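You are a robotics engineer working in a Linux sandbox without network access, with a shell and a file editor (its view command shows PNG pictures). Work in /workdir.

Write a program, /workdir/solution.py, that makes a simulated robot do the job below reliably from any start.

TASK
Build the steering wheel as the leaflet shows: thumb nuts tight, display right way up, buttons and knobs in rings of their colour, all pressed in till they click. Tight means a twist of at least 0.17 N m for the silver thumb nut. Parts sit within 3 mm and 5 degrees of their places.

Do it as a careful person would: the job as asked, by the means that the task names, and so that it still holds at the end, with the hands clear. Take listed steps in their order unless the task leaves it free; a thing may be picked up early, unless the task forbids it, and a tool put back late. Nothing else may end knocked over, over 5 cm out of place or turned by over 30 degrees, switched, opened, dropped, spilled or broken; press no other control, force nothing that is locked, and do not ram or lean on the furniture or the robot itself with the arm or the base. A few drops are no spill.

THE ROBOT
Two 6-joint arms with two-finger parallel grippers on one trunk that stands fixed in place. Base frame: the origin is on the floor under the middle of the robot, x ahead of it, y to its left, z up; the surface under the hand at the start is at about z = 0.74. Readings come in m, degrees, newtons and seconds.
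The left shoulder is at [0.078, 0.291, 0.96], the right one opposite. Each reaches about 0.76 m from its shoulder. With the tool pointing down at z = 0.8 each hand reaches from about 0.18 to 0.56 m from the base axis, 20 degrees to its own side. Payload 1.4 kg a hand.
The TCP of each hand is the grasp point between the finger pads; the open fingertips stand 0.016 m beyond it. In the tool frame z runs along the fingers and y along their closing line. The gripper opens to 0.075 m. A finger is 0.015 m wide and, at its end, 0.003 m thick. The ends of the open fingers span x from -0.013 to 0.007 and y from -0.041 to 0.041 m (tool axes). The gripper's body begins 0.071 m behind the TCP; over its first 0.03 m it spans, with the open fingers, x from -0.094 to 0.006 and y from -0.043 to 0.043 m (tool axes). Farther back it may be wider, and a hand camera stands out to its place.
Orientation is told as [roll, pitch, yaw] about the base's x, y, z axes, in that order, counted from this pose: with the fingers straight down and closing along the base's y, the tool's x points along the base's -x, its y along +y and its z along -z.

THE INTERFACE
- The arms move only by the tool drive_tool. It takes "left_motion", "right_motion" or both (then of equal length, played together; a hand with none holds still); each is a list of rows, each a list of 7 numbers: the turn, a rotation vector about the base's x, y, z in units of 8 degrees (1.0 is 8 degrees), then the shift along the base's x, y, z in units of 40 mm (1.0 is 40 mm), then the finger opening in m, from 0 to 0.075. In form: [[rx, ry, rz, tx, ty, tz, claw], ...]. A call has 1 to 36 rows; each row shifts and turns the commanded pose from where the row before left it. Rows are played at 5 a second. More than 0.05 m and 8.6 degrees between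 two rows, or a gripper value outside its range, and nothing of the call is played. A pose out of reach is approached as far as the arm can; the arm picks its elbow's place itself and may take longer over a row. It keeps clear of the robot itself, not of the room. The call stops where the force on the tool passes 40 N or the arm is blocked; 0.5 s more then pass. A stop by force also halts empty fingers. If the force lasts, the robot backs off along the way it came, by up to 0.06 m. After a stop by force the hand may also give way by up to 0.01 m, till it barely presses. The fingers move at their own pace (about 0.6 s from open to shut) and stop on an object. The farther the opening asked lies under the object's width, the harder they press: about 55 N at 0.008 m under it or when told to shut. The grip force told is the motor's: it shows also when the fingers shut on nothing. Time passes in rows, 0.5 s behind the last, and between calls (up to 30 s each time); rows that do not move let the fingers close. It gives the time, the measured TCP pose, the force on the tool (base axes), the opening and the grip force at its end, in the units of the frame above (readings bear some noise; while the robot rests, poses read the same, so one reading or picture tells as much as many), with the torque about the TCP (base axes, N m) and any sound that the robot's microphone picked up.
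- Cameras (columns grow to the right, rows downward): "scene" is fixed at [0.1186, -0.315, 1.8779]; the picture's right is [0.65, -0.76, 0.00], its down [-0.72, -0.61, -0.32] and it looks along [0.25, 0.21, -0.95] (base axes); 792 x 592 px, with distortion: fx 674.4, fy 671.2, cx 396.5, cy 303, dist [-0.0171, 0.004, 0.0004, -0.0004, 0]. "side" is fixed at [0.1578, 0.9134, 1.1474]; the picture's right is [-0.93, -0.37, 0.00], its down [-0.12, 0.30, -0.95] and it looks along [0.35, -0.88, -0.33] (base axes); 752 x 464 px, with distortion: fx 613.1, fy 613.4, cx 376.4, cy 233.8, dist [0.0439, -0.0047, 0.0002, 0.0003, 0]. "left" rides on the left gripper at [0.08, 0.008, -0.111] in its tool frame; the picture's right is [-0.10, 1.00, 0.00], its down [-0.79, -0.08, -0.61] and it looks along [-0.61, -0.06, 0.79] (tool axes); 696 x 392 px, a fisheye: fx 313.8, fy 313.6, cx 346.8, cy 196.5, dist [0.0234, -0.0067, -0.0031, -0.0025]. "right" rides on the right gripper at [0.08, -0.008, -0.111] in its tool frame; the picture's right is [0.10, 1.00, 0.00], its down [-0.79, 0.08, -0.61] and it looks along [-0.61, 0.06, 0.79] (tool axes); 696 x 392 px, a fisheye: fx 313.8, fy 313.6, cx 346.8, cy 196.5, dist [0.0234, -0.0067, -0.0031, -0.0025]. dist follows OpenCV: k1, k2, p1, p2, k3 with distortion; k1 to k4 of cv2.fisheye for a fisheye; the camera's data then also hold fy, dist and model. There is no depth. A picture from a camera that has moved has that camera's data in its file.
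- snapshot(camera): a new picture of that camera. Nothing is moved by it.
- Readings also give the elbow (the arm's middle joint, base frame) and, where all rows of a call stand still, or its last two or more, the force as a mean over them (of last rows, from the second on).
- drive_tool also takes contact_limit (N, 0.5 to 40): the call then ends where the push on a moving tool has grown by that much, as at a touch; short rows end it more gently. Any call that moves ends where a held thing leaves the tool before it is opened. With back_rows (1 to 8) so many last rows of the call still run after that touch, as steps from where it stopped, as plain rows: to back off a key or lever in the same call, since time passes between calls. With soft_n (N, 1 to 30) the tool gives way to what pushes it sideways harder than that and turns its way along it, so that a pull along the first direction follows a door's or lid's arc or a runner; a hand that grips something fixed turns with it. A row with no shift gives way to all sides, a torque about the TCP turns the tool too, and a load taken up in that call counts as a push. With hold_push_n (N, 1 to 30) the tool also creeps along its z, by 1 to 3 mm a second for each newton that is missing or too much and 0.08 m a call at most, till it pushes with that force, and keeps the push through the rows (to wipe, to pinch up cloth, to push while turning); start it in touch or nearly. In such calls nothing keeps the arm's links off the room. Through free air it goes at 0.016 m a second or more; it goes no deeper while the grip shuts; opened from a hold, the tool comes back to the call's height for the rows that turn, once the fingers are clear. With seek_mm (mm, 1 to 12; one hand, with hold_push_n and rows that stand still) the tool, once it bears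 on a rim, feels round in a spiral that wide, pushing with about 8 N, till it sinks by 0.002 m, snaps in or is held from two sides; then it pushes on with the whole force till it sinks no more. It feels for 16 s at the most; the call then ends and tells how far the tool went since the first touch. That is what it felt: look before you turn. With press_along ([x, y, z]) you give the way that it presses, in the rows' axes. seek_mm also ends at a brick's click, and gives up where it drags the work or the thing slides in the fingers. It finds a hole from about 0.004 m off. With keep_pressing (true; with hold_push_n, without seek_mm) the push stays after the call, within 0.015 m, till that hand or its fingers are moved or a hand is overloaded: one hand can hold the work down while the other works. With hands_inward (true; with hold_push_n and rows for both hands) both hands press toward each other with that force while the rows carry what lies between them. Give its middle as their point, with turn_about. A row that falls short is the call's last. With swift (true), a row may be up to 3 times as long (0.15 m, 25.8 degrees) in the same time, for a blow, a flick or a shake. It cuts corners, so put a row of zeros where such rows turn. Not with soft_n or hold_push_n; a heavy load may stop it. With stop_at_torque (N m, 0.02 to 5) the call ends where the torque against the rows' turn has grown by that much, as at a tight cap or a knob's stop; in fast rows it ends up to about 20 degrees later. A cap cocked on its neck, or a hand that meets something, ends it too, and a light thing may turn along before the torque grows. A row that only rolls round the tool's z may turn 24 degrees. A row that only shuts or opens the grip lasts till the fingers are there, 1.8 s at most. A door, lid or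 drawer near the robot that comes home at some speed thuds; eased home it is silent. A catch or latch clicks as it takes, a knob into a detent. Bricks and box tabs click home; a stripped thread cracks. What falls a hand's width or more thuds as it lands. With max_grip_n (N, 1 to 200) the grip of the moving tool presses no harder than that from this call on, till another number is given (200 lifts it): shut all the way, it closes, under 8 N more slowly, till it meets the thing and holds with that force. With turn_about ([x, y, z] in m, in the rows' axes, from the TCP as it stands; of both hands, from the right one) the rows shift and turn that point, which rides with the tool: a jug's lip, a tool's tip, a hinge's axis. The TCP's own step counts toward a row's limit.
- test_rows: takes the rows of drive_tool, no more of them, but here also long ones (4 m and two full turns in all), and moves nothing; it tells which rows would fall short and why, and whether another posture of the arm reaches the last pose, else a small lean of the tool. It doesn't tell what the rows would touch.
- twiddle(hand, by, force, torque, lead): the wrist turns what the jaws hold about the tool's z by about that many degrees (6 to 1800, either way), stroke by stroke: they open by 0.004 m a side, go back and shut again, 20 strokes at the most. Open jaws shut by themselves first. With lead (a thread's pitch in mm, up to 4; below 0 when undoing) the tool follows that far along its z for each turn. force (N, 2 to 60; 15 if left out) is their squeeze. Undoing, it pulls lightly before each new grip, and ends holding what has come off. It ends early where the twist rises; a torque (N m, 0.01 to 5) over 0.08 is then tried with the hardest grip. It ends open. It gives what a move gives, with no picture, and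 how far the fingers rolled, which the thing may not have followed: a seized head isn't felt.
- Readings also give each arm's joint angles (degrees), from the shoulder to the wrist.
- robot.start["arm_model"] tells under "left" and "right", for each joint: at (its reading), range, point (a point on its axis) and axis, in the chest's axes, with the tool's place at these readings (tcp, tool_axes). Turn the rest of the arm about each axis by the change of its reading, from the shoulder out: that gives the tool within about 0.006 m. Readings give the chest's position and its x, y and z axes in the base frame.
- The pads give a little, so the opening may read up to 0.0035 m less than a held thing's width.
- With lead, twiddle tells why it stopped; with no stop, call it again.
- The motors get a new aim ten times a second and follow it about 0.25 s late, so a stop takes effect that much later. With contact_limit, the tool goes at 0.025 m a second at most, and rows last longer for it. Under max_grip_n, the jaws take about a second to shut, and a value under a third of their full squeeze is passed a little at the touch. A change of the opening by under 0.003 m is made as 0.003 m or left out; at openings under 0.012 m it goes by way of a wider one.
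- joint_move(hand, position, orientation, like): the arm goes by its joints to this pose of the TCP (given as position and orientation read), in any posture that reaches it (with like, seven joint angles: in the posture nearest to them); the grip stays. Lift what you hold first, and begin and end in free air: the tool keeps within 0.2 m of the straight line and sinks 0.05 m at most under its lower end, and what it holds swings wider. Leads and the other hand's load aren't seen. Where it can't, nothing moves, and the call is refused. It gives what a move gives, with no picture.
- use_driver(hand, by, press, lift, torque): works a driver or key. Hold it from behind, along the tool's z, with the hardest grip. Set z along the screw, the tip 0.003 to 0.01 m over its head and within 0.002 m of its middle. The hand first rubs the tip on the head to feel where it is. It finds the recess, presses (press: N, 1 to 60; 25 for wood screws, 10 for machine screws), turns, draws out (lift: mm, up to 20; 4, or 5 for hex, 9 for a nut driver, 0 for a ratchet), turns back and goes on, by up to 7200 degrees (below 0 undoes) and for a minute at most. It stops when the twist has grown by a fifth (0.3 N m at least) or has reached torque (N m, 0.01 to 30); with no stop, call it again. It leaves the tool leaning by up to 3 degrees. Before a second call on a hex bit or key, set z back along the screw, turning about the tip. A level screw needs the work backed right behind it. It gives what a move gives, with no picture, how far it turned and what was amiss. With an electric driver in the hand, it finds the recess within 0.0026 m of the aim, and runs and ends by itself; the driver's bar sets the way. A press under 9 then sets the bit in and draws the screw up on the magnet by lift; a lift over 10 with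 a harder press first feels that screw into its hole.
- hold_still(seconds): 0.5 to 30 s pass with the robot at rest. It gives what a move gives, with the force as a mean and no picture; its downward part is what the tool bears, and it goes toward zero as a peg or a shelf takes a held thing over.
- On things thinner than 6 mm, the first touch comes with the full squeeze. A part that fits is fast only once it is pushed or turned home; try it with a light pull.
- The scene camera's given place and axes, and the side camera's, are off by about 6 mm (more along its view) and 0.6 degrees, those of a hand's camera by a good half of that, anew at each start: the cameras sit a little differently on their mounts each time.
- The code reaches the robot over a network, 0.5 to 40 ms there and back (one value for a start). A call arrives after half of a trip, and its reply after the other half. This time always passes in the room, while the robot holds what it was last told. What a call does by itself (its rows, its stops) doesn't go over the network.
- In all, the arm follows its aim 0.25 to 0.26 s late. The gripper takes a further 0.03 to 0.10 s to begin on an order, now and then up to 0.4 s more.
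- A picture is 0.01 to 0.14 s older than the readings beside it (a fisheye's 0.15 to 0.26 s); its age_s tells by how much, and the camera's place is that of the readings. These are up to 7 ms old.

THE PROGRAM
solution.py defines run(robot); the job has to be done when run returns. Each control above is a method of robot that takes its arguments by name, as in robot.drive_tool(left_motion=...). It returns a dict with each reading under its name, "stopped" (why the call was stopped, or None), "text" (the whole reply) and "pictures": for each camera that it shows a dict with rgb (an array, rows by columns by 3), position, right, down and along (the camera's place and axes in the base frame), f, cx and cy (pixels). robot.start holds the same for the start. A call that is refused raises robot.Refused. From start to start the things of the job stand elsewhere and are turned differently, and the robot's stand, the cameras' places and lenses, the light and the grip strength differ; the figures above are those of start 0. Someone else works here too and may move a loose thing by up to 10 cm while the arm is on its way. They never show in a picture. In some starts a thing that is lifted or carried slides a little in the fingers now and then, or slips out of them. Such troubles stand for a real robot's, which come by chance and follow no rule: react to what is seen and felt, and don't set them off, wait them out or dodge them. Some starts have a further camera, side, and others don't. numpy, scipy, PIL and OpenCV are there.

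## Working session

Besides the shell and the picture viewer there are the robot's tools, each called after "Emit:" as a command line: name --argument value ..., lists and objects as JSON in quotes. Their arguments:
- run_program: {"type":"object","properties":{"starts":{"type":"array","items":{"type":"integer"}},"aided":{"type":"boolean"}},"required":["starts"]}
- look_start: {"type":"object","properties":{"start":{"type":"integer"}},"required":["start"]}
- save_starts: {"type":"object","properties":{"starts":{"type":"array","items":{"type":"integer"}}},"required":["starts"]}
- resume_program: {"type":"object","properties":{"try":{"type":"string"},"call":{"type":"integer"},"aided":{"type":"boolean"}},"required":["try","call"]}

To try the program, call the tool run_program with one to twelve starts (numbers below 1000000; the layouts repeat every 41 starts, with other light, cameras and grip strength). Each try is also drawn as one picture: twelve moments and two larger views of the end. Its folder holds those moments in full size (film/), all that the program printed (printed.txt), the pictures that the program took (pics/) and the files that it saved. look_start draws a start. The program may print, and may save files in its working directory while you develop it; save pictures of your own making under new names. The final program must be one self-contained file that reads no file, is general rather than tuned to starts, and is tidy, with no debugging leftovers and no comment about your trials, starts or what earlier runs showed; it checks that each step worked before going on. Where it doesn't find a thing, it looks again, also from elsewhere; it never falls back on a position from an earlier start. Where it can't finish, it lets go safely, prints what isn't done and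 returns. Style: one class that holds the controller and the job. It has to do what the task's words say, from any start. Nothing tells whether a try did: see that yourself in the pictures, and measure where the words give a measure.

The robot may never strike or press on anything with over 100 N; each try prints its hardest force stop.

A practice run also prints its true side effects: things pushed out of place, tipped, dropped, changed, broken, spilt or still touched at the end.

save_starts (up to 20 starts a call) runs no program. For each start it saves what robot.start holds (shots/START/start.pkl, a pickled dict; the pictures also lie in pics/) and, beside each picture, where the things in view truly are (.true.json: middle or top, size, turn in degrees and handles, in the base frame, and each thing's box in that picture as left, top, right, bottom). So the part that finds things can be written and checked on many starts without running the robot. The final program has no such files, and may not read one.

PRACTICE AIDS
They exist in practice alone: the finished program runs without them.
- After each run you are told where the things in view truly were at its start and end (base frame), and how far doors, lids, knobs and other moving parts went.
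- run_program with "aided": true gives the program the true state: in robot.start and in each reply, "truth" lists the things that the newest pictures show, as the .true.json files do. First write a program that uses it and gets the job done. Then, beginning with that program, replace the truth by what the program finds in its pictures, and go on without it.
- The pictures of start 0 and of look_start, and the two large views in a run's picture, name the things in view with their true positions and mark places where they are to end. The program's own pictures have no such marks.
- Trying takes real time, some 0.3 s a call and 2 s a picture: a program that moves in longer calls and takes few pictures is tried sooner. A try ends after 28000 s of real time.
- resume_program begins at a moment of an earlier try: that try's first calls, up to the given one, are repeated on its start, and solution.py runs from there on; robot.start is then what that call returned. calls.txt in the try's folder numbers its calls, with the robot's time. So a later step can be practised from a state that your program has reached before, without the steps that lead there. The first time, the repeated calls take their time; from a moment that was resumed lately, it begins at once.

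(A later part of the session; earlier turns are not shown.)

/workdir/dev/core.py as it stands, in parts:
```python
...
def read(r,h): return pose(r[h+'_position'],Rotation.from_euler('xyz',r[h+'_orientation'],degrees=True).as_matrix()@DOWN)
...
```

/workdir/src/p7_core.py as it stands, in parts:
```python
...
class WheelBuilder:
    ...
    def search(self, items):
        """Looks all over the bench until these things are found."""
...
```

```bash
cd /workdir && python - <<'EOF'
import glob,re
for f in sorted(glob.glob('runs/02[0-3]_start*/log.txt')):
    tag=f[5:8]+':'+f.split('start')[1].split('/')[0]
    T=open(f).read().split('====')[1:]
    for i,seg in enumerate(T):
        name=' '.join(seg.split('\n')[0].split()[:2]); P=re.findall(r'\[(\d+)\]\s+plan -> (.*)',seg)
        tr=re.findall(r'TROUBLE in (\w+) (.*)',seg)
        if 'plan_drag ->' in seg:
            m=re.search(r'\[(\d+)\]\s+plan_drag -> (.*)',seg); nxt=[s for s in T[i+1:] if s.split('\n')[0].split()[:2]==name.split()]
            sp=re.findall(r'spot \w [a-z ]*?%s.*?r-?\d (\[.*?\])'%name.split()[0],nxt[0]) if nxt else ''
            print(tag,m[1],name,'DRAG',re.sub(r'\s+',' ',m[2]),'->',re.sub(r'\s+',' ',sp[-1]) if sp else '',tr[:1])
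        elif P and 'ROUGH' in P[-1][1]:
            print(tag,P[-1][0],name,re.sub(r'\s+',' ',P[-1][1]).replace('rel pitch','rp'),'FAIL '+tr[0][1][:34] if tr else 'ok')
EOF
```

```text
020:11 19 gold knob DRAG right tool [ 745 -488 776 -105 10 50] move [-67.6 18.1 0. ] from [ 757 -489 748 16 0] to [ 689 -471 748 16 0] ->  []
020:11 35 right grip DRAG right tool [685 -55 784 75 20 -40] move [-49.5 -49.5 0. ] from [700 -31 747 -88 42] to [ 664 -87 747 -120 42] -> [702 -31 747 -86 42] [('approach', 'the right grip does not show under the fingers')]
020:11 42 right grip DRAG right tool [688 -64 784 105 30 -40] move [-49.5 -49.5 0. ] from [702 -31 747 -86 42] to [ 667 -87 747 -119 42] -> [699 -31 747 -87 42] []
020:11 54 right grip DRAG right tool [685 -56 784 75 20 -40] move [-49.5 -49.5 0. ] from [699 -31 747 -87 42] to [ 664 -87 747 -119 42] -> [695 -31 747 -87 42] []
020:11 66 right grip DRAG right tool [683 -66 784 -60 10 40] move [-43.3 -25. 0. ] from [695 -31 747 -87 42] to [ 667 -64 747 -121 42] ->  []
020:11 110 display aside left cost 2.03 tool [352 125 765 0 9 0] rp 9 w43.4 ROUGH -2 -0 ok
020:11 138 TEST (16, left cost 2.03 tool [354 125 765 0 9 0] rp 9 w43.3 ROUGH -1 -0 ok
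020:13 19 clamp plate DRAG right tool [ 749 -572 760 -105 20 60] move [-60.6 35. 0. ] from [ 772 -582 740 84 0] to [ 712 -547 740 84 0] -> [ 757 -571 740 85 0] []
020:13 31 clamp plate DRAG right tool [ 731 -560 762 60 20 -50] move [-67.6 18.1 0. ] from [ 752 -570 740 84 0] to [ 685 -552 740 84 0] -> [ 661 -518 740 84 0] []
020:13 43 clamp plate DRAG right tool [ 684 -543 763 60 0 -40] move [-49.5 49.5 0. ] from [ 699 -556 740 82 0] to [ 650 -507 740 82 0] ->  []
020:13 87 display aside right cost 2.50 tool [ 524 -623 768 -66 36 -18] rp 36 w44.4 ROUGH 1 5 ok
020:13 100 display aside right cost 2.90 tool [ 520 -626 768 -66 36 -18] rp 36 w44.4 ROUGH -1 5 FAIL the display does not show under th
020:16 19 left grip DRAG right tool [711 -80 784 -30 30 40] move [-60.6 -35. 0. ] from [735 -95 747 -64 42] to [ 685 -104 747 -6 42] -> [ 381 -197 748 141 0] []
020:16 110 display aside right cost 2.09 tool [ 455 -270 765 -78 9 0] rp 9 w43.5 ROUGH -2 -0 ok
020:16 145 TEST (20, right cost 2.09 tool [ 458 -267 765 -78 9 0] rp 9 w43.3 ROUGH -1 -0 ok
020:2 36 right grip DRAG right tool [679 -62 783 -60 0 40] move [-35.4 -35.4 0. ] from [683 -29 748 96 0] to [661 -67 748 68 0] -> [675 -13 747 -77 42] []
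020:2 49 right grip DRAG right tool [669 -47 786 -30 30 30] move [-25. -43.3 0. ] from [675 -14 747 -77 42] to [ 661 -59 747 -101 42] -> [675 -14 747 -77 42] []
020:2 61 right grip DRAG right tool [669 -48 786 -30 30 30] move [-25. -43.3 0. ] from [674 -14 747 -77 42] to [ 661 -60 747 -101 42] -> [675 -14 747 -76 42] []
020:2 73 right grip DRAG right tool [670 -49 786 -30 30 30] move [-25. -43.3 0. ] from [675 -15 747 -76 42] to [ 662 -61 747 -100 42] ->  []
020:2 85 display aside DRAG right tool [ 631 -407 786 45 10 -20] move [-60.6 35. 0. ] from [ 643 -386 752 -108 0] to [ 599 -374 752 -170 0] -> [ 641 -385 751 -109 0] []
020:2 101 display aside DRAG right tool [ 630 -406 785 45 10 -20] move [-60.6 35. 0. ] from [ 641 -385 752 -106 0] to [ 598 -374 752 -169 0] ->  []
020:26 19 display aside DRAG right tool [ 678 -292 786 -15 30 20] move [-67.6 -18.1 0. ] from [ 688 -316 752 -81 0] to [ 640 -314 752 -22 0] -> [ 685 -315 752 -82 0] []
020:26 35 display aside DRAG right tool [ 676 -285 785 -105 -10 20] move [-67.6 -18.1 0. ] from [ 687 -316 752 -79 0] to [ 639 -314 752 -21 0] -> [ 685 -314 751 -82 1] []
020:26 51 display aside DRAG right tool [ 674 -285 785 -105 -10 20] move [-60.6 -35. 0. ] from [ 684 -316 752 -82 0] to [ 644 -329 752 -17 0] -> [ 685 -313 751 -82 1] []
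020:26 67 display aside DRAG right tool [ 674 -285 785 -105 -10 20] move [-60.6 -35. 0. ] from [ 684 -316 752 -82 1] to [ 644 -330 752 -17 1] -> [ 668 -325 759 101 0] []
020:26 83 display aside DRAG right tool [ 675 -283 785 -105 -10 20] move [-60.6 -35. 0. ] from [ 684 -315 751 -82 1] to [ 645 -328 751 -17 1] -> [ 685 -314 751 -84 1] []
020:26 108 display aside DRAG right tool [ 675 -285 784 -105 -10 20] move [-60.6 -35. 0. ] from [ 685 -316 751 -80 1] to [ 645 -328 751 -15 1] ->  []
020:27 19 display aside DRAG right tool [ 739 -230 778 105 0 -40] move [-60.6 -35. 0. ] from [ 763 -251 748 -61 0] to [ 715 -262 748 -4 0] -> [ 701 -267 747 148 23] [('inspect', 'the display is not where it was')]
020:27 69 display aside right cost 3.25 tool [ 696 -261 762 -24 45 -6] rp 50 w49.1 ROUGH 8 17 FAIL the display is not where it was
020:27 121 display aside right cost 3.25 tool [ 695 -260 762 -24 45 -6] rp 50 w49.0 ROUGH 7 17 FAIL the display is not where it was
020:35 19 left grip right cost 4.35 tool [673 -52 767 18 45 24] rp 50 w30.2 ROUGH 3 -18 FAIL the fingers met something beside t
020:35 30 left grip right cost 4.75 tool [672 -52 767 18 45 24] rp 50 w30.2 ROUGH 3 -18 FAIL the fingers met something beside t
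020:35 41 left grip right cost 4.84 tool [677 -50 767 18 45 24] rp 50 w30.2 ROUGH 3 -18 FAIL the fingers met something beside t
020:35 108 display aside right cost 2.01 tool [ 511 -198 765 18 9 0] rp 9 w43.5 ROUGH 2 -0 ok
020:35 136 TEST (12, right cost 2.01 tool [ 517 -196 765 18 9 0] rp 9 w43.4 ROUGH 1 -0 ok
020:4 23 red button left cost 2.47 tool [342 -73 763 24 9 -12] rp 75 w20.1 ROUGH 20 22 FAIL the fingers met something beside t
020:4 112 display aside right cost 2.01 tool [ 383 -241 765 18 9 0] rp 9 w43.4 ROUGH 1 -0 ok
020:4 140 TEST (10, right cost 2.01 tool [ 387 -240 765 18 9 0] rp 9 w43.6 ROUGH 2 -0 ok
020:40 19 display aside DRAG right tool [ 682 -400 784 -90 0 30] move [-67.6 -18.1 0. ] from [ 692 -428 752 -88 0] to [ 647 -428 752 -26 0] -> [ 690 -425 751 -89 0] []
020:40 35 display aside DRAG right tool [ 681 -404 784 -75 10 30] move [-67.6 -18.1 0. ] from [ 690 -427 751 -89 0] to [ 646 -427 751 -27 0] -> [ 689 -426 751 -90 1] []
020:40 51 display aside DRAG right tool [ 678 -399 783 -90 0 30] move [-67.6 -18.1 0. ] from [ 687 -426 751 -89 0] to [ 642 -427 751 -27 0] -> [ 689 -427 750 -89 1] []
020:40 67 display aside DRAG right tool [ 677 -404 784 -75 10 30] move [-67.6 -18.1 0. ] from [ 685 -428 751 -91 1] to [ 642 -428 751 -27 1] -> [ 686 -423 750 -88 1] []
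020:40 83 left grip right cost 3.61 tool [674 -38 769 -12 36 30] rp 38 w28.7 ROUGH -0 -12 FAIL the left grip does not show under 
020:40 92 left grip right cost 4.02 tool [673 -38 769 -12 36 30] rp 38 w28.7 ROUGH -0 -12 FAIL the left grip does not show under 
020:40 101 left grip right cost 4.40 tool [673 -38 769 -12 36 30] rp 38 w28.7 ROUGH -0 -12 FAIL the left grip does not show under 
020:40 110 left grip right cost 5.00 tool [670 -39 769 -12 36 30] rp 38 w28.7 ROUGH -0 -12 FAIL the left grip does not show under 
020:40 142 display aside DRAG right tool [ 677 -403 785 -30 30 20] move [-67.6 -18.1 0. ] from [ 683 -428 751 -90 1] to [ 639 -429 751 -27 1] -> [ 690 -426 750 -88 1] []
020:40 158 display aside DRAG right tool [ 676 -400 785 -30 30 20] move [-67.6 -18.1 0. ] from [ 683 -425 751 -89 1] to [ 638 -425 751 -26 1] ->  []
020:8 3 white button right cost 2.33 tool [ 195 -161 762 12 -18 6] rp 80 w26.8 ROUGH 11 79 FAIL the white button is not where it w
020:8 60 orange button right cost 2.31 tool [ 202 -351 760 -24 -27 0] rp 90 w25.3 ROUGH -0 -89 FAIL the arm was stopped on its way
020:8 95 green button left cost 2.27 tool [194 -9 762 -36 -18 -6] rp 90 w26.0 ROUGH 2 -85 FAIL the fingers met something beside t
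020:8 102 green button right cost 2.33 tool [192 -8 760 -24 -18 0] rp 91 w26.3 ROUGH -1 -83 FAIL the green button is not where it w
020:9 36 left grip DRAG right tool [ 781 -457 780 75 20 -60] move [-70. 0. 0.] from [ 797 -490 747 -98 42] to [ 751 -473 747 -38 42] -> [ 754 -481 747 -105 42] []
020:9 48 left grip DRAG right tool [ 730 -507 782 -90 10 50] move [-67.6 18.1 0. ] from [ 755 -480 747 -105 42] to [ 703 -484 747 -161 42] -> [ 729 -470 747 -102 42] []
020:9 60 left grip DRAG right tool [ 719 -438 783 75 0 -40] move [-67.6 18.1 0. ] from [ 728 -469 747 -104 42] to [ 684 -439 747 -48 42] -> [ 729 -473 747 -103 42] [('approach', 'the left grip does not show under the fingers')]
020:9 69 left grip DRAG right tool [ 719 -442 784 -90 10 40] move [-70. 0. 0.] from [ 728 -469 747 -104 42] to [ 684 -453 747 -42 42] ->  []
020:9 113 TEST (20, right cost 2.29 tool [ 434 -510 768 -18 9 -18] rp 10 w44.7 ROUGH -3 5 FAIL the fingers did not shut on the di
021:41 898 right grip right cost 2.45 tool [ 586 -180 766 -96 -16 0] rp 16 w28.7 ROUGH -2 0 ok
021:43 19 left grip right cost 2.48 tool [ 690 -141 764 0 44 4] rp 44 w34.2 ROUGH 13 4 ok
021:43 38 right grip right cost 3.41 tool [681 -49 766 -78 0 36] rp 7 w30.5 ROUGH -5 -6 ok
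021:43 1264 display t2765 right cost 2.91 tool [ 640 -395 770 48 49 4] rp 49 w59.2 ROUGH -24 4 ok
021:44 800 white button right cost 2.28 tool [ 299 -287 758 -12 0 0] rp 89 w27.4 ROUGH 1 68 ok
021:44 869 green button right cost 2.42 tool [ 195 -214 760 48 -16 8] rp 101 w18.4 ROUGH -8 -4 ok
021:44 1129 display t2305 right cost 2.63 tool [ 621 -499 766 -102 0 20] rp 3 w45.6 ROUGH 5 -3 FAIL the arm was stopped on its way
021:54 19 clamp plate DRAG right tool [ 744 -561 760 75 20 -60] move [-70. 0. 0.] from [ 769 -565 740 85 0] to [ 699 -565 740 85 0] -> [ 766 -565 740 85 0] []
021:54 31 clamp plate DRAG right tool [ 741 -554 760 -120 20 60] move [-67.6 18.1 0. ] from [ 764 -564 740 85 0] to [ 697 -546 740 85 0] -> [ 760 -565 740 85 0] []
021:54 43 clamp plate DRAG right tool [ 739 -554 762 45 30 -50] move [-67.6 18.1 0. ] from [ 760 -564 740 85 0] to [ 693 -546 740 85 0] -> [ 761 -566 740 85 0] []
021:54 55 clamp plate DRAG right tool [ 738 -563 762 45 40 -50] move [-67.6 -18.1 0. ] from [ 761 -564 740 84 0] to [ 693 -582 740 84 0] -> [ 763 -565 740 86 0] []
021:54 245 clamp plate DRAG right tool [ 739 -565 762 45 40 -50] move [-67.6 -18.1 0. ] from [ 762 -566 740 85 0] to [ 695 -584 740 85 0] -> [ 758 -568 740 85 0] []
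021:54 257 clamp plate DRAG right tool [ 738 -559 762 -90 30 50] move [-60.6 35. 0. ] from [ 760 -567 740 85 0] to [ 699 -532 740 85 0] -> [ 763 -568 740 86 0] []
021:54 269 clamp plate DRAG right tool [ 738 -560 760 75 20 -60] move [-67.6 18.1 0. ] from [ 763 -567 740 85 0] to [ 696 -549 740 85 0] -> [ 765 -569 740 85 0] []
021:54 281 clamp plate DRAG right tool [ 740 -560 760 75 20 -60] move [-67.6 18.1 0. ] from [ 764 -567 740 85 0] to [ 697 -549 740 85 0] -> [ 713 -549 740 92 0] []
021:54 293 clamp plate DRAG right tool [ 696 -534 763 60 10 -40] move [-60.6 35. 0. ] from [ 713 -547 740 91 0] to [ 652 -512 740 91 0] -> [ 664 -521 740 92 0] []
021:54 318 clamp plate DRAG right tool [ 693 -601 761 60 0 -50] move [-49.5 49.5 0. ] from [ 711 -616 740 90 0] to [ 661 -566 740 90 0] -> [ 704 -615 740 90 0] []
021:54 330 clamp plate DRAG right tool [ 684 -609 764 -90 30 40] move [-67.6 18.1 0. ] from [ 704 -614 740 90 0] to [ 637 -596 740 90 0] -> [ 663 -602 740 100 0] []
021:65 133 clamp plate DRAG right tool [ 340 -442 765 -30 0 0] move [ 48.3 -12.9 0. ] from [ 327 -439 740 144 0] to [ 376 -452 740 144 0] -> [ 364 -451 740 146 0] []
021:65 145 clamp plate DRAG right tool [ 371 -440 765 -15 0 0] move [35. 60.6 0. ] from [ 364 -451 740 146 0] to [ 399 -390 740 146 0] -> [ 395 -400 740 148 0] []
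021:65 157 clamp plate DRAG right tool [ 399 -387 765 -15 0 0] move [ 7.8 29. 0. ] from [ 395 -400 740 148 0] to [ 403 -371 740 148 0] -> [ 401 -377 740 149 0] []
021:65 169 clamp plate DRAG right tool [ 398 -388 765 -15 0 0] move [-12.9 -48.3 0. ] from [ 401 -377 740 149 0] to [ 388 -425 740 149 0] -> [ 391 -415 740 148 0] []
021:65 181 clamp plate DRAG right tool [ 388 -426 765 -30 0 0] move [ -7.8 -29. 0. ] from [ 391 -415 740 148 0] to [ 383 -443 740 148 0] -> [ 386 -433 740 147 0] []
021:65 193 clamp plate DRAG right tool [ 381 -443 765 -30 0 0] move [-25. -43.3 0. ] from [ 386 -432 740 147 0] to [ 361 -476 740 147 0] -> [ 365 -466 740 146 0] []
021:65 205 clamp plate DRAG right tool [ 360 -476 765 -30 0 0] move [-35. -60.6 0. ] from [ 365 -466 740 146 0] to [ 330 -527 740 146 0] -> [ 337 -519 740 145 0] []
021:65 217 clamp plate DRAG right tool [ 328 -525 765 -45 0 0] move [-49.5 -49.5 0. ] from [ 336 -517 740 145 0] to [ 287 -567 740 145 0] -> [ 297 -559 740 140 0] []
021:65 229 clamp plate DRAG right tool [ 305 -549 765 -45 0 0] move [21.2 21.2 0. ] from [ 296 -558 740 140 0] to [ 317 -536 740 140 0] -> [ 310 -543 740 141 0] []
021:65 241 clamp plate DRAG right tool [ 301 -549 765 -45 0 0] move [-21.2 -21.2 0. ] from [ 309 -541 740 140 0] to [ 288 -562 740 140 0] ->  []
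021:68 888 display t1817 right cost 4.08 tool [ 744 -244 766 -30 49 16] rp 51 w59.8 ROUGH 29 16 FAIL the fingers did not shut on the di
021:68 903 display t1840 right cost 5.55 tool [ 756 -248 766 -30 49 20] rp 52 w46.9 ROUGH 5 20 ok
021:68 1015 right grip left cost 2.38 tool [ 277 -168 763 -144 16 8] rp 37 w29.3 ROUGH 1 -34 FAIL the right grip does not show under
021:68 1028 right grip left cost 2.51 tool [ 263 -181 762 -138 30 4] rp 45 w30.5 ROUGH -5 -38 FAIL the right grip does not show under
021:80 54 wheel plate DRAG left tool [611 222 785 0 20 0] move [-35. 60.6 0. ] from [630 171 762 -94 0] to [595 232 762 -94 0] ->  []
021:81 19 left grip right cost 2.85 tool [ 686 -161 765 -30 30 20] rp 30 w32.5 ROUGH -11 -21 FAIL the fingers did not shut on the le
021:81 34 left grip right cost 2.61 tool [ 696 -147 764 -12 44 4] rp 44 w37.2 ROUGH -19 4 FAIL the left grip does not show under 
021:81 74 right grip right cost 2.93 tool [ 706 -173 764 -18 38 16] rp 35 w35.3 ROUGH -16 -24 FAIL the fingers did not shut on the ri
021:81 89 right grip right cost 3.56 tool [668 -54 765 6 44 20] rp 48 w36.9 ROUGH 18 20 ok
021:81 1442 display t3289 right cost 3.45 tool [ 683 -447 771 -60 49 4] rp 49 w62.7 ROUGH -30 4 FAIL the fingers met something beside t
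021:81 1453 display t3307 right cost 3.87 tool [ 683 -448 771 -60 49 4] rp 49 w62.6 ROUGH -30 4 FAIL the fingers did not shut on the di
021:81 1477 display t3343 right cost 3.55 tool [ 687 -426 775 -72 49 12] rp 50 w49.2 ROUGH -10 12 FAIL the display does not show under th
023:43 21 left grip right cost 2.48 tool [ 688 -141 764 0 44 4] rp 44 w33.4 ROUGH -13 4 ok
023:43 43 right grip right cost 3.72 tool [682 -44 764 72 44 -24] rp 49 w36.4 ROUGH -20 -24 ok
023:43 859 blue button right cost 2.18 tool [550 -92 821 -72 0 8] rp 73 w17.6 ROUGH -8 -0 FAIL the blue button does not show unde
023:43 972 blue button right cost 2.46 tool [614 -84 818 60 44 0] rp 117 w18.7 ROUGH 2 7 FAIL the blue button does not show unde
023:43 1053 display t2213 right cost 3.03 tool [ 641 -396 769 42 49 4] rp 49 w63.8 ROUGH -30 4 ok
023:44 453 blue button right cost 3.00 tool [ 230 -148 758 -24 -16 12] rp 108 w19.0 ROUGH -12 11 ok
023:44 627 red button right cost 2.52 tool [ 306 -216 759 12 0 4] rp 76 w26.3 ROUGH 11 58 ok
023:44 676 green button right cost 2.44 tool [ 191 -214 757 48 -16 12] rp 101 w18.2 ROUGH -12 -4 ok
023:50 21 right grip DRAG right tool [ 776 -454 777 -75 40 60] move [-67.6 -18.1 0. ] from [ 785 -483 748 -99 0] to [ 745 -489 748 -33 0] -> [ 761 -482 754 -100 90] []
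023:50 582 blue button left cost 2.02 tool [437 271 757 0 0 0] rp 180 w17.7 ROUGH 22 0 FAIL the blue button is held askew
023:50 792 blue button left cost 2.02 tool [438 271 757 0 0 0] rp 180 w17.8 ROUGH 2 -0 FAIL the blue button is held askew
023:50 812 blue button left cost 2.02 tool [437 272 757 0 0 0] rp 180 w17.7 ROUGH 21 -0 FAIL the blue button is held askew
023:50 969 right grip right cost 4.94 tool [ 745 -479 765 -66 44 40] rp 40 w29.2 ROUGH -25 -40 FAIL the fingers did not shut on the ri
023:50 985 right grip right cost 6.01 tool [ 741 -453 761 30 38 -40] rp 127 w14.9 ROUGH 49 40 FAIL the fingers did not shut on the ri
023:50 1001 right grip right cost 4.33 tool [ 738 -470 765 -60 44 36] rp 54 w29.8 ROUGH -4 36 FAIL the fingers met something beside t
023:54 37 clamp plate DRAG right tool [ 746 -558 759 -105 20 60] move [-60.6 35. 0. ] from [ 768 -567 740 85 0] to [ 708 -532 740 85 0] -> [ 770 -566 740 86 0] []
023:54 49 clamp plate DRAG right tool [ 745 -553 759 -105 30 60] move [-60.6 35. 0. ] from [ 766 -565 740 85 0] to [ 705 -530 740 85 0] -> [ 766 -565 740 86 0] []
023:54 198 clamp plate DRAG right tool [ 741 -559 759 75 20 -60] move [-67.6 18.1 0. ] from [ 764 -566 740 85 0] to [ 697 -547 740 85 0] -> [ 770 -567 740 85 0] []
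023:54 211 clamp plate DRAG right tool [ 743 -563 759 60 30 -60] move [-70. 0. 0.] from [ 767 -567 740 85 0] to [ 697 -567 740 85 0] -> [ 768 -568 740 85 0] []
023:54 225 clamp plate DRAG right tool [ 743 -563 759 60 30 -60] move [-70. 0. 0.] from [ 766 -567 740 85 0] to [ 696 -567 740 85 0] -> [ 768 -568 740 86 0] []
023:54 239 clamp plate DRAG right tool [ 747 -555 759 -105 20 60] move [-49.5 49.5 0. ] from [ 768 -567 740 85 0] to [ 718 -518 740 85 0] -> [ 770 -567 740 86 0] []
023:54 252 clamp plate DRAG right tool [ 747 -557 759 -105 20 60] move [-60.6 35. 0. ] from [ 769 -566 740 85 0] to [ 709 -531 740 85 0] -> [ 772 -566 740 86 0] []
023:54 265 clamp plate DRAG right tool [ 748 -557 759 -105 20 60] move [-60.6 35. 0. ] from [ 770 -566 740 85 0] to [ 710 -531 740 85 0] -> [ 771 -566 740 86 0] []
023:54 278 clamp plate DRAG right tool [ 748 -556 759 -105 20 60] move [-60.6 35. 0. ] from [ 770 -566 740 85 0] to [ 709 -531 740 85 0] -> [ 773 -566 740 85 0] []
023:54 291 clamp plate DRAG right tool [ 751 -555 759 -90 30 60] move [-49.5 49.5 0. ] from [ 771 -566 740 84 0] to [ 722 -517 740 84 0] -> [ 780 -566 740 85 0] []
023:65 35 right grip right cost 2.20 tool [551 -84 766 -72 0 8] rp 8 w30.4 ROUGH 5 8 ok
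023:67 21 left grip right cost 2.56 tool [656 -61 764 42 44 -4] rp 44 w28.7 ROUGH -1 -4 ok
023:67 994 display t2076 right cost 3.47 tool [ 683 -321 772 -54 44 8] rp 45 w56.8 ROUGH -28 8 ok
023:68 784 display t1577 right cost 5.03 tool [ 743 -242 766 -30 49 20] rp 52 w55.7 ROUGH 28 20 FAIL the fingers did not shut on the di
023:68 807 display t1603 DRAG right tool [ 753 -240 782 -90 0 50] move [-67.6 -18.1 0. ] from [ 782 -258 747 148 23] to [ 723 -263 747 179 23] ->  []
023:68 820 display t1639 right cost 2.93 tool [ 723 -263 763 -30 44 16] rp 43 w45.0 ROUGH 3 -7 ok
023:68 843 display t1677 left cost 2.59 tool [ 375 11 764 -102 0 -8] rp 15 w46.2 ROUGH 2 15 ok
023:80 21 spacer aside DRAG right tool [ 696 -115 768 -90 0 40] move [-35. -60.6 0. ] from [ 710 -101 740 175 0] to [ 675 -161 740 175 0] -> [ 711 -120 740 176 0] []
023:80 33 spacer aside DRAG right tool [ 694 -135 768 -75 0 40] move [-35.4 -35.4 0. ] from [ 709 -121 740 176 0] to [ 674 -156 740 176 0] -> [ 700 -133 740 177 0] []
023:80 84 wheel plate DRAG left tool [609 224 783 15 20 -10] move [-35. 60.6 0. ] from [629 172 762 -95 0] to [594 232 762 -95 0] -> [607 222 762 -92 0] []
023:80 839 orange button right cost 2.02 tool [ 421 -273 757 0 0 0] rp 180 w17.8 ROUGH -16 -0 FAIL the orange button is held askew
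023:80 922 orange button right cost 2.02 tool [ 422 -273 757 0 0 0] rp 180 w17.7 ROUGH 4 0 FAIL the orange button is held askew
023:80 942 orange button right cost 2.02 tool [ 427 -270 757 0 0 0] rp 180 w17.7 ROUGH 31 -0 FAIL the orange button is held askew
023:80 1033 display t2269 right cost 3.46 tool [ 702 -341 771 -42 44 8] rp 45 w55.7 ROUGH -27 8 ok
023:81 21 left grip right cost 2.77 tool [ 680 -160 764 -18 44 8] rp 45 w38.6 ROUGH -23 8 FAIL the left grip slipped out of the f
023:81 40 right grip right cost 3.42 tool [653 -32 764 6 38 24] rp 44 w33.7 ROUGH 14 24 ok
023:81 1012 display t2081 right cost 3.62 tool [ 681 -448 769 -60 49 4] rp 49 w61.8 ROUGH -31 4 ok
023:81 1166 left grip right cost 3.60 tool [ 618 -712 764 0 44 -32] rp 52 w29.8 ROUGH -2 -32 FAIL the left grip does not show under 
```

```bash
cd /workdir && dev/L 023 54 37 49 185 | grep " d \|see . clamp\|plan_drag" | sed 's/sd \[[^]]*\]//; s/tz [-0-9.]* //'| head -12; echo; dev/L 023 50 21 33 170 | grep " d \|plan_drag" | sed 's/tz [-0-9.]* //' | tail -4; echo;  dev/L 023 80 21 45 170 | grep " d \|plan_drag" | sed 's/tz [-0-9.]* //' | grep "hold_push\|plan_"; dev/M 023 54 39 41 crop=200,40,500,260 cols=2 w=500
```

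```text
[37] see r clamp plate ok 0.83/0.83 n144 [-7.2 -0.9 4.6 -0.6 -0.1 -2.2]  | true [745 -576 744] y84 t0 bel-true [31.5 8. 0.1] y85 t0
[37] plan_drag -> right tool [746 -558 759 -105 20 60] move [-60.6 35. 0.] from [768 -567 740 85 0] to [708 -532 740 85 0]
[38] d r n16 t74 [709 -546 784 -104 21 59] e64 F [-2.1 1.2 1.4] w0.0 g44 
[39] see r clamp plate ok 0.80/0.81 n215 [-4.6 -1.6 7. -0.6 -0.8 -0.5]  | true [745 -576 744] y84 t0 bel-true [25.4 9.6 0.1] y85 t0
[40] d r n6 t76 [725 -552 776 -105 21 61] e56 {'contact_limit': 15} F [-3.2 1.1 1.3] w0.0 g44 
[41] see r clamp plate ok 0.86 n240 [-0.8 0. -0.6 0. 0.1 0.1]  | true [745 -576 744] y84 t0 bel-true [24.9 9.7 0.1] y85 t0
[42] d r n6 t78 [732 -553 767 -105 20 60] e50 {'contact_limit': 15} F [-3.6 1.4 0.8] w0.0 g44 
[43] d r n8 t80 [735 -555 757 -106 20 61] e48 {'hold_push_n': 3} F [-3.4 1.3 2.5] w0.0 g44 
[44] d r n21 t85 [685 -527 756 -108 18 67] e79 {'hold_push_n': 6} F [5.6 -4.9 6.9] w0.0 g44 
[45] d r n6 t87 [672 -521 763 -107 19 60] e82 F [0.5 -0.8 -1.4] w0.0 g44 
[46] d r n22 t92 [586 -556 830 9 40 -3] e62 F [1.6 -1.8 -0.4] w74.9 g0 
[48] d r n10 t95 [653 -488 811 -35 49 -1] e67 F [-2. 0.5 0.7] w74.9 g0 

[28] d r n21 t69 [712 -476 755 -76 41 65] e76 {'hold_push_n': 6} F [2.8 1.2 4.2] w0.0 g44 
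[29] d r n6 t71 [701 -478 771 -78 39 60] e80 F [2.3 -0.5 -2.6] w0.0 g44 
[30] d r n34 t79 [369 119 876 107 30 -2] e61 F [-1. -0.8 -0.7] w74.9 g0 
[32] d r n17 t84 [223 203 884 20 30 -1] e50 F [0.4 -0.8 0.1] w74.9 g0 

[21] plan_drag -> right tool [696 -115 768 -90 0 40] move [-35. -60.6 0.] from [710 -101 740 175 0] to [675 -161 740 175 0]
[27] d r n8 t60 [695 -113 766 -91 -1 41] e58 {'hold_push_n': 3} F [-3.5 -0.9 2.4] w0.0 g39 
[28] d r n21 t64 [673 -158 761 -93 -5 46] e79 {'hold_push_n': 6} F [1.4 5.6 6.3] w0.0 g39 
[33] plan_drag -> right tool [694 -135 768 -75 0 40] move [-35.4 -35.4 0.] from [709 -121 740 176 0] to [674 -156 740 176 0]
[39] d r n8 t87 [691 -135 766 -76 -1 41] e58 {'hold_push_n': 3} F [-3.1 -0.5 2.3] w0.0 g41 
[40] d r n16 t91 [671 -162 764 -76 -2 46] e76 {'hold_push_n': 6} F [4.2 3. 5.2] w0.0 g41 
```

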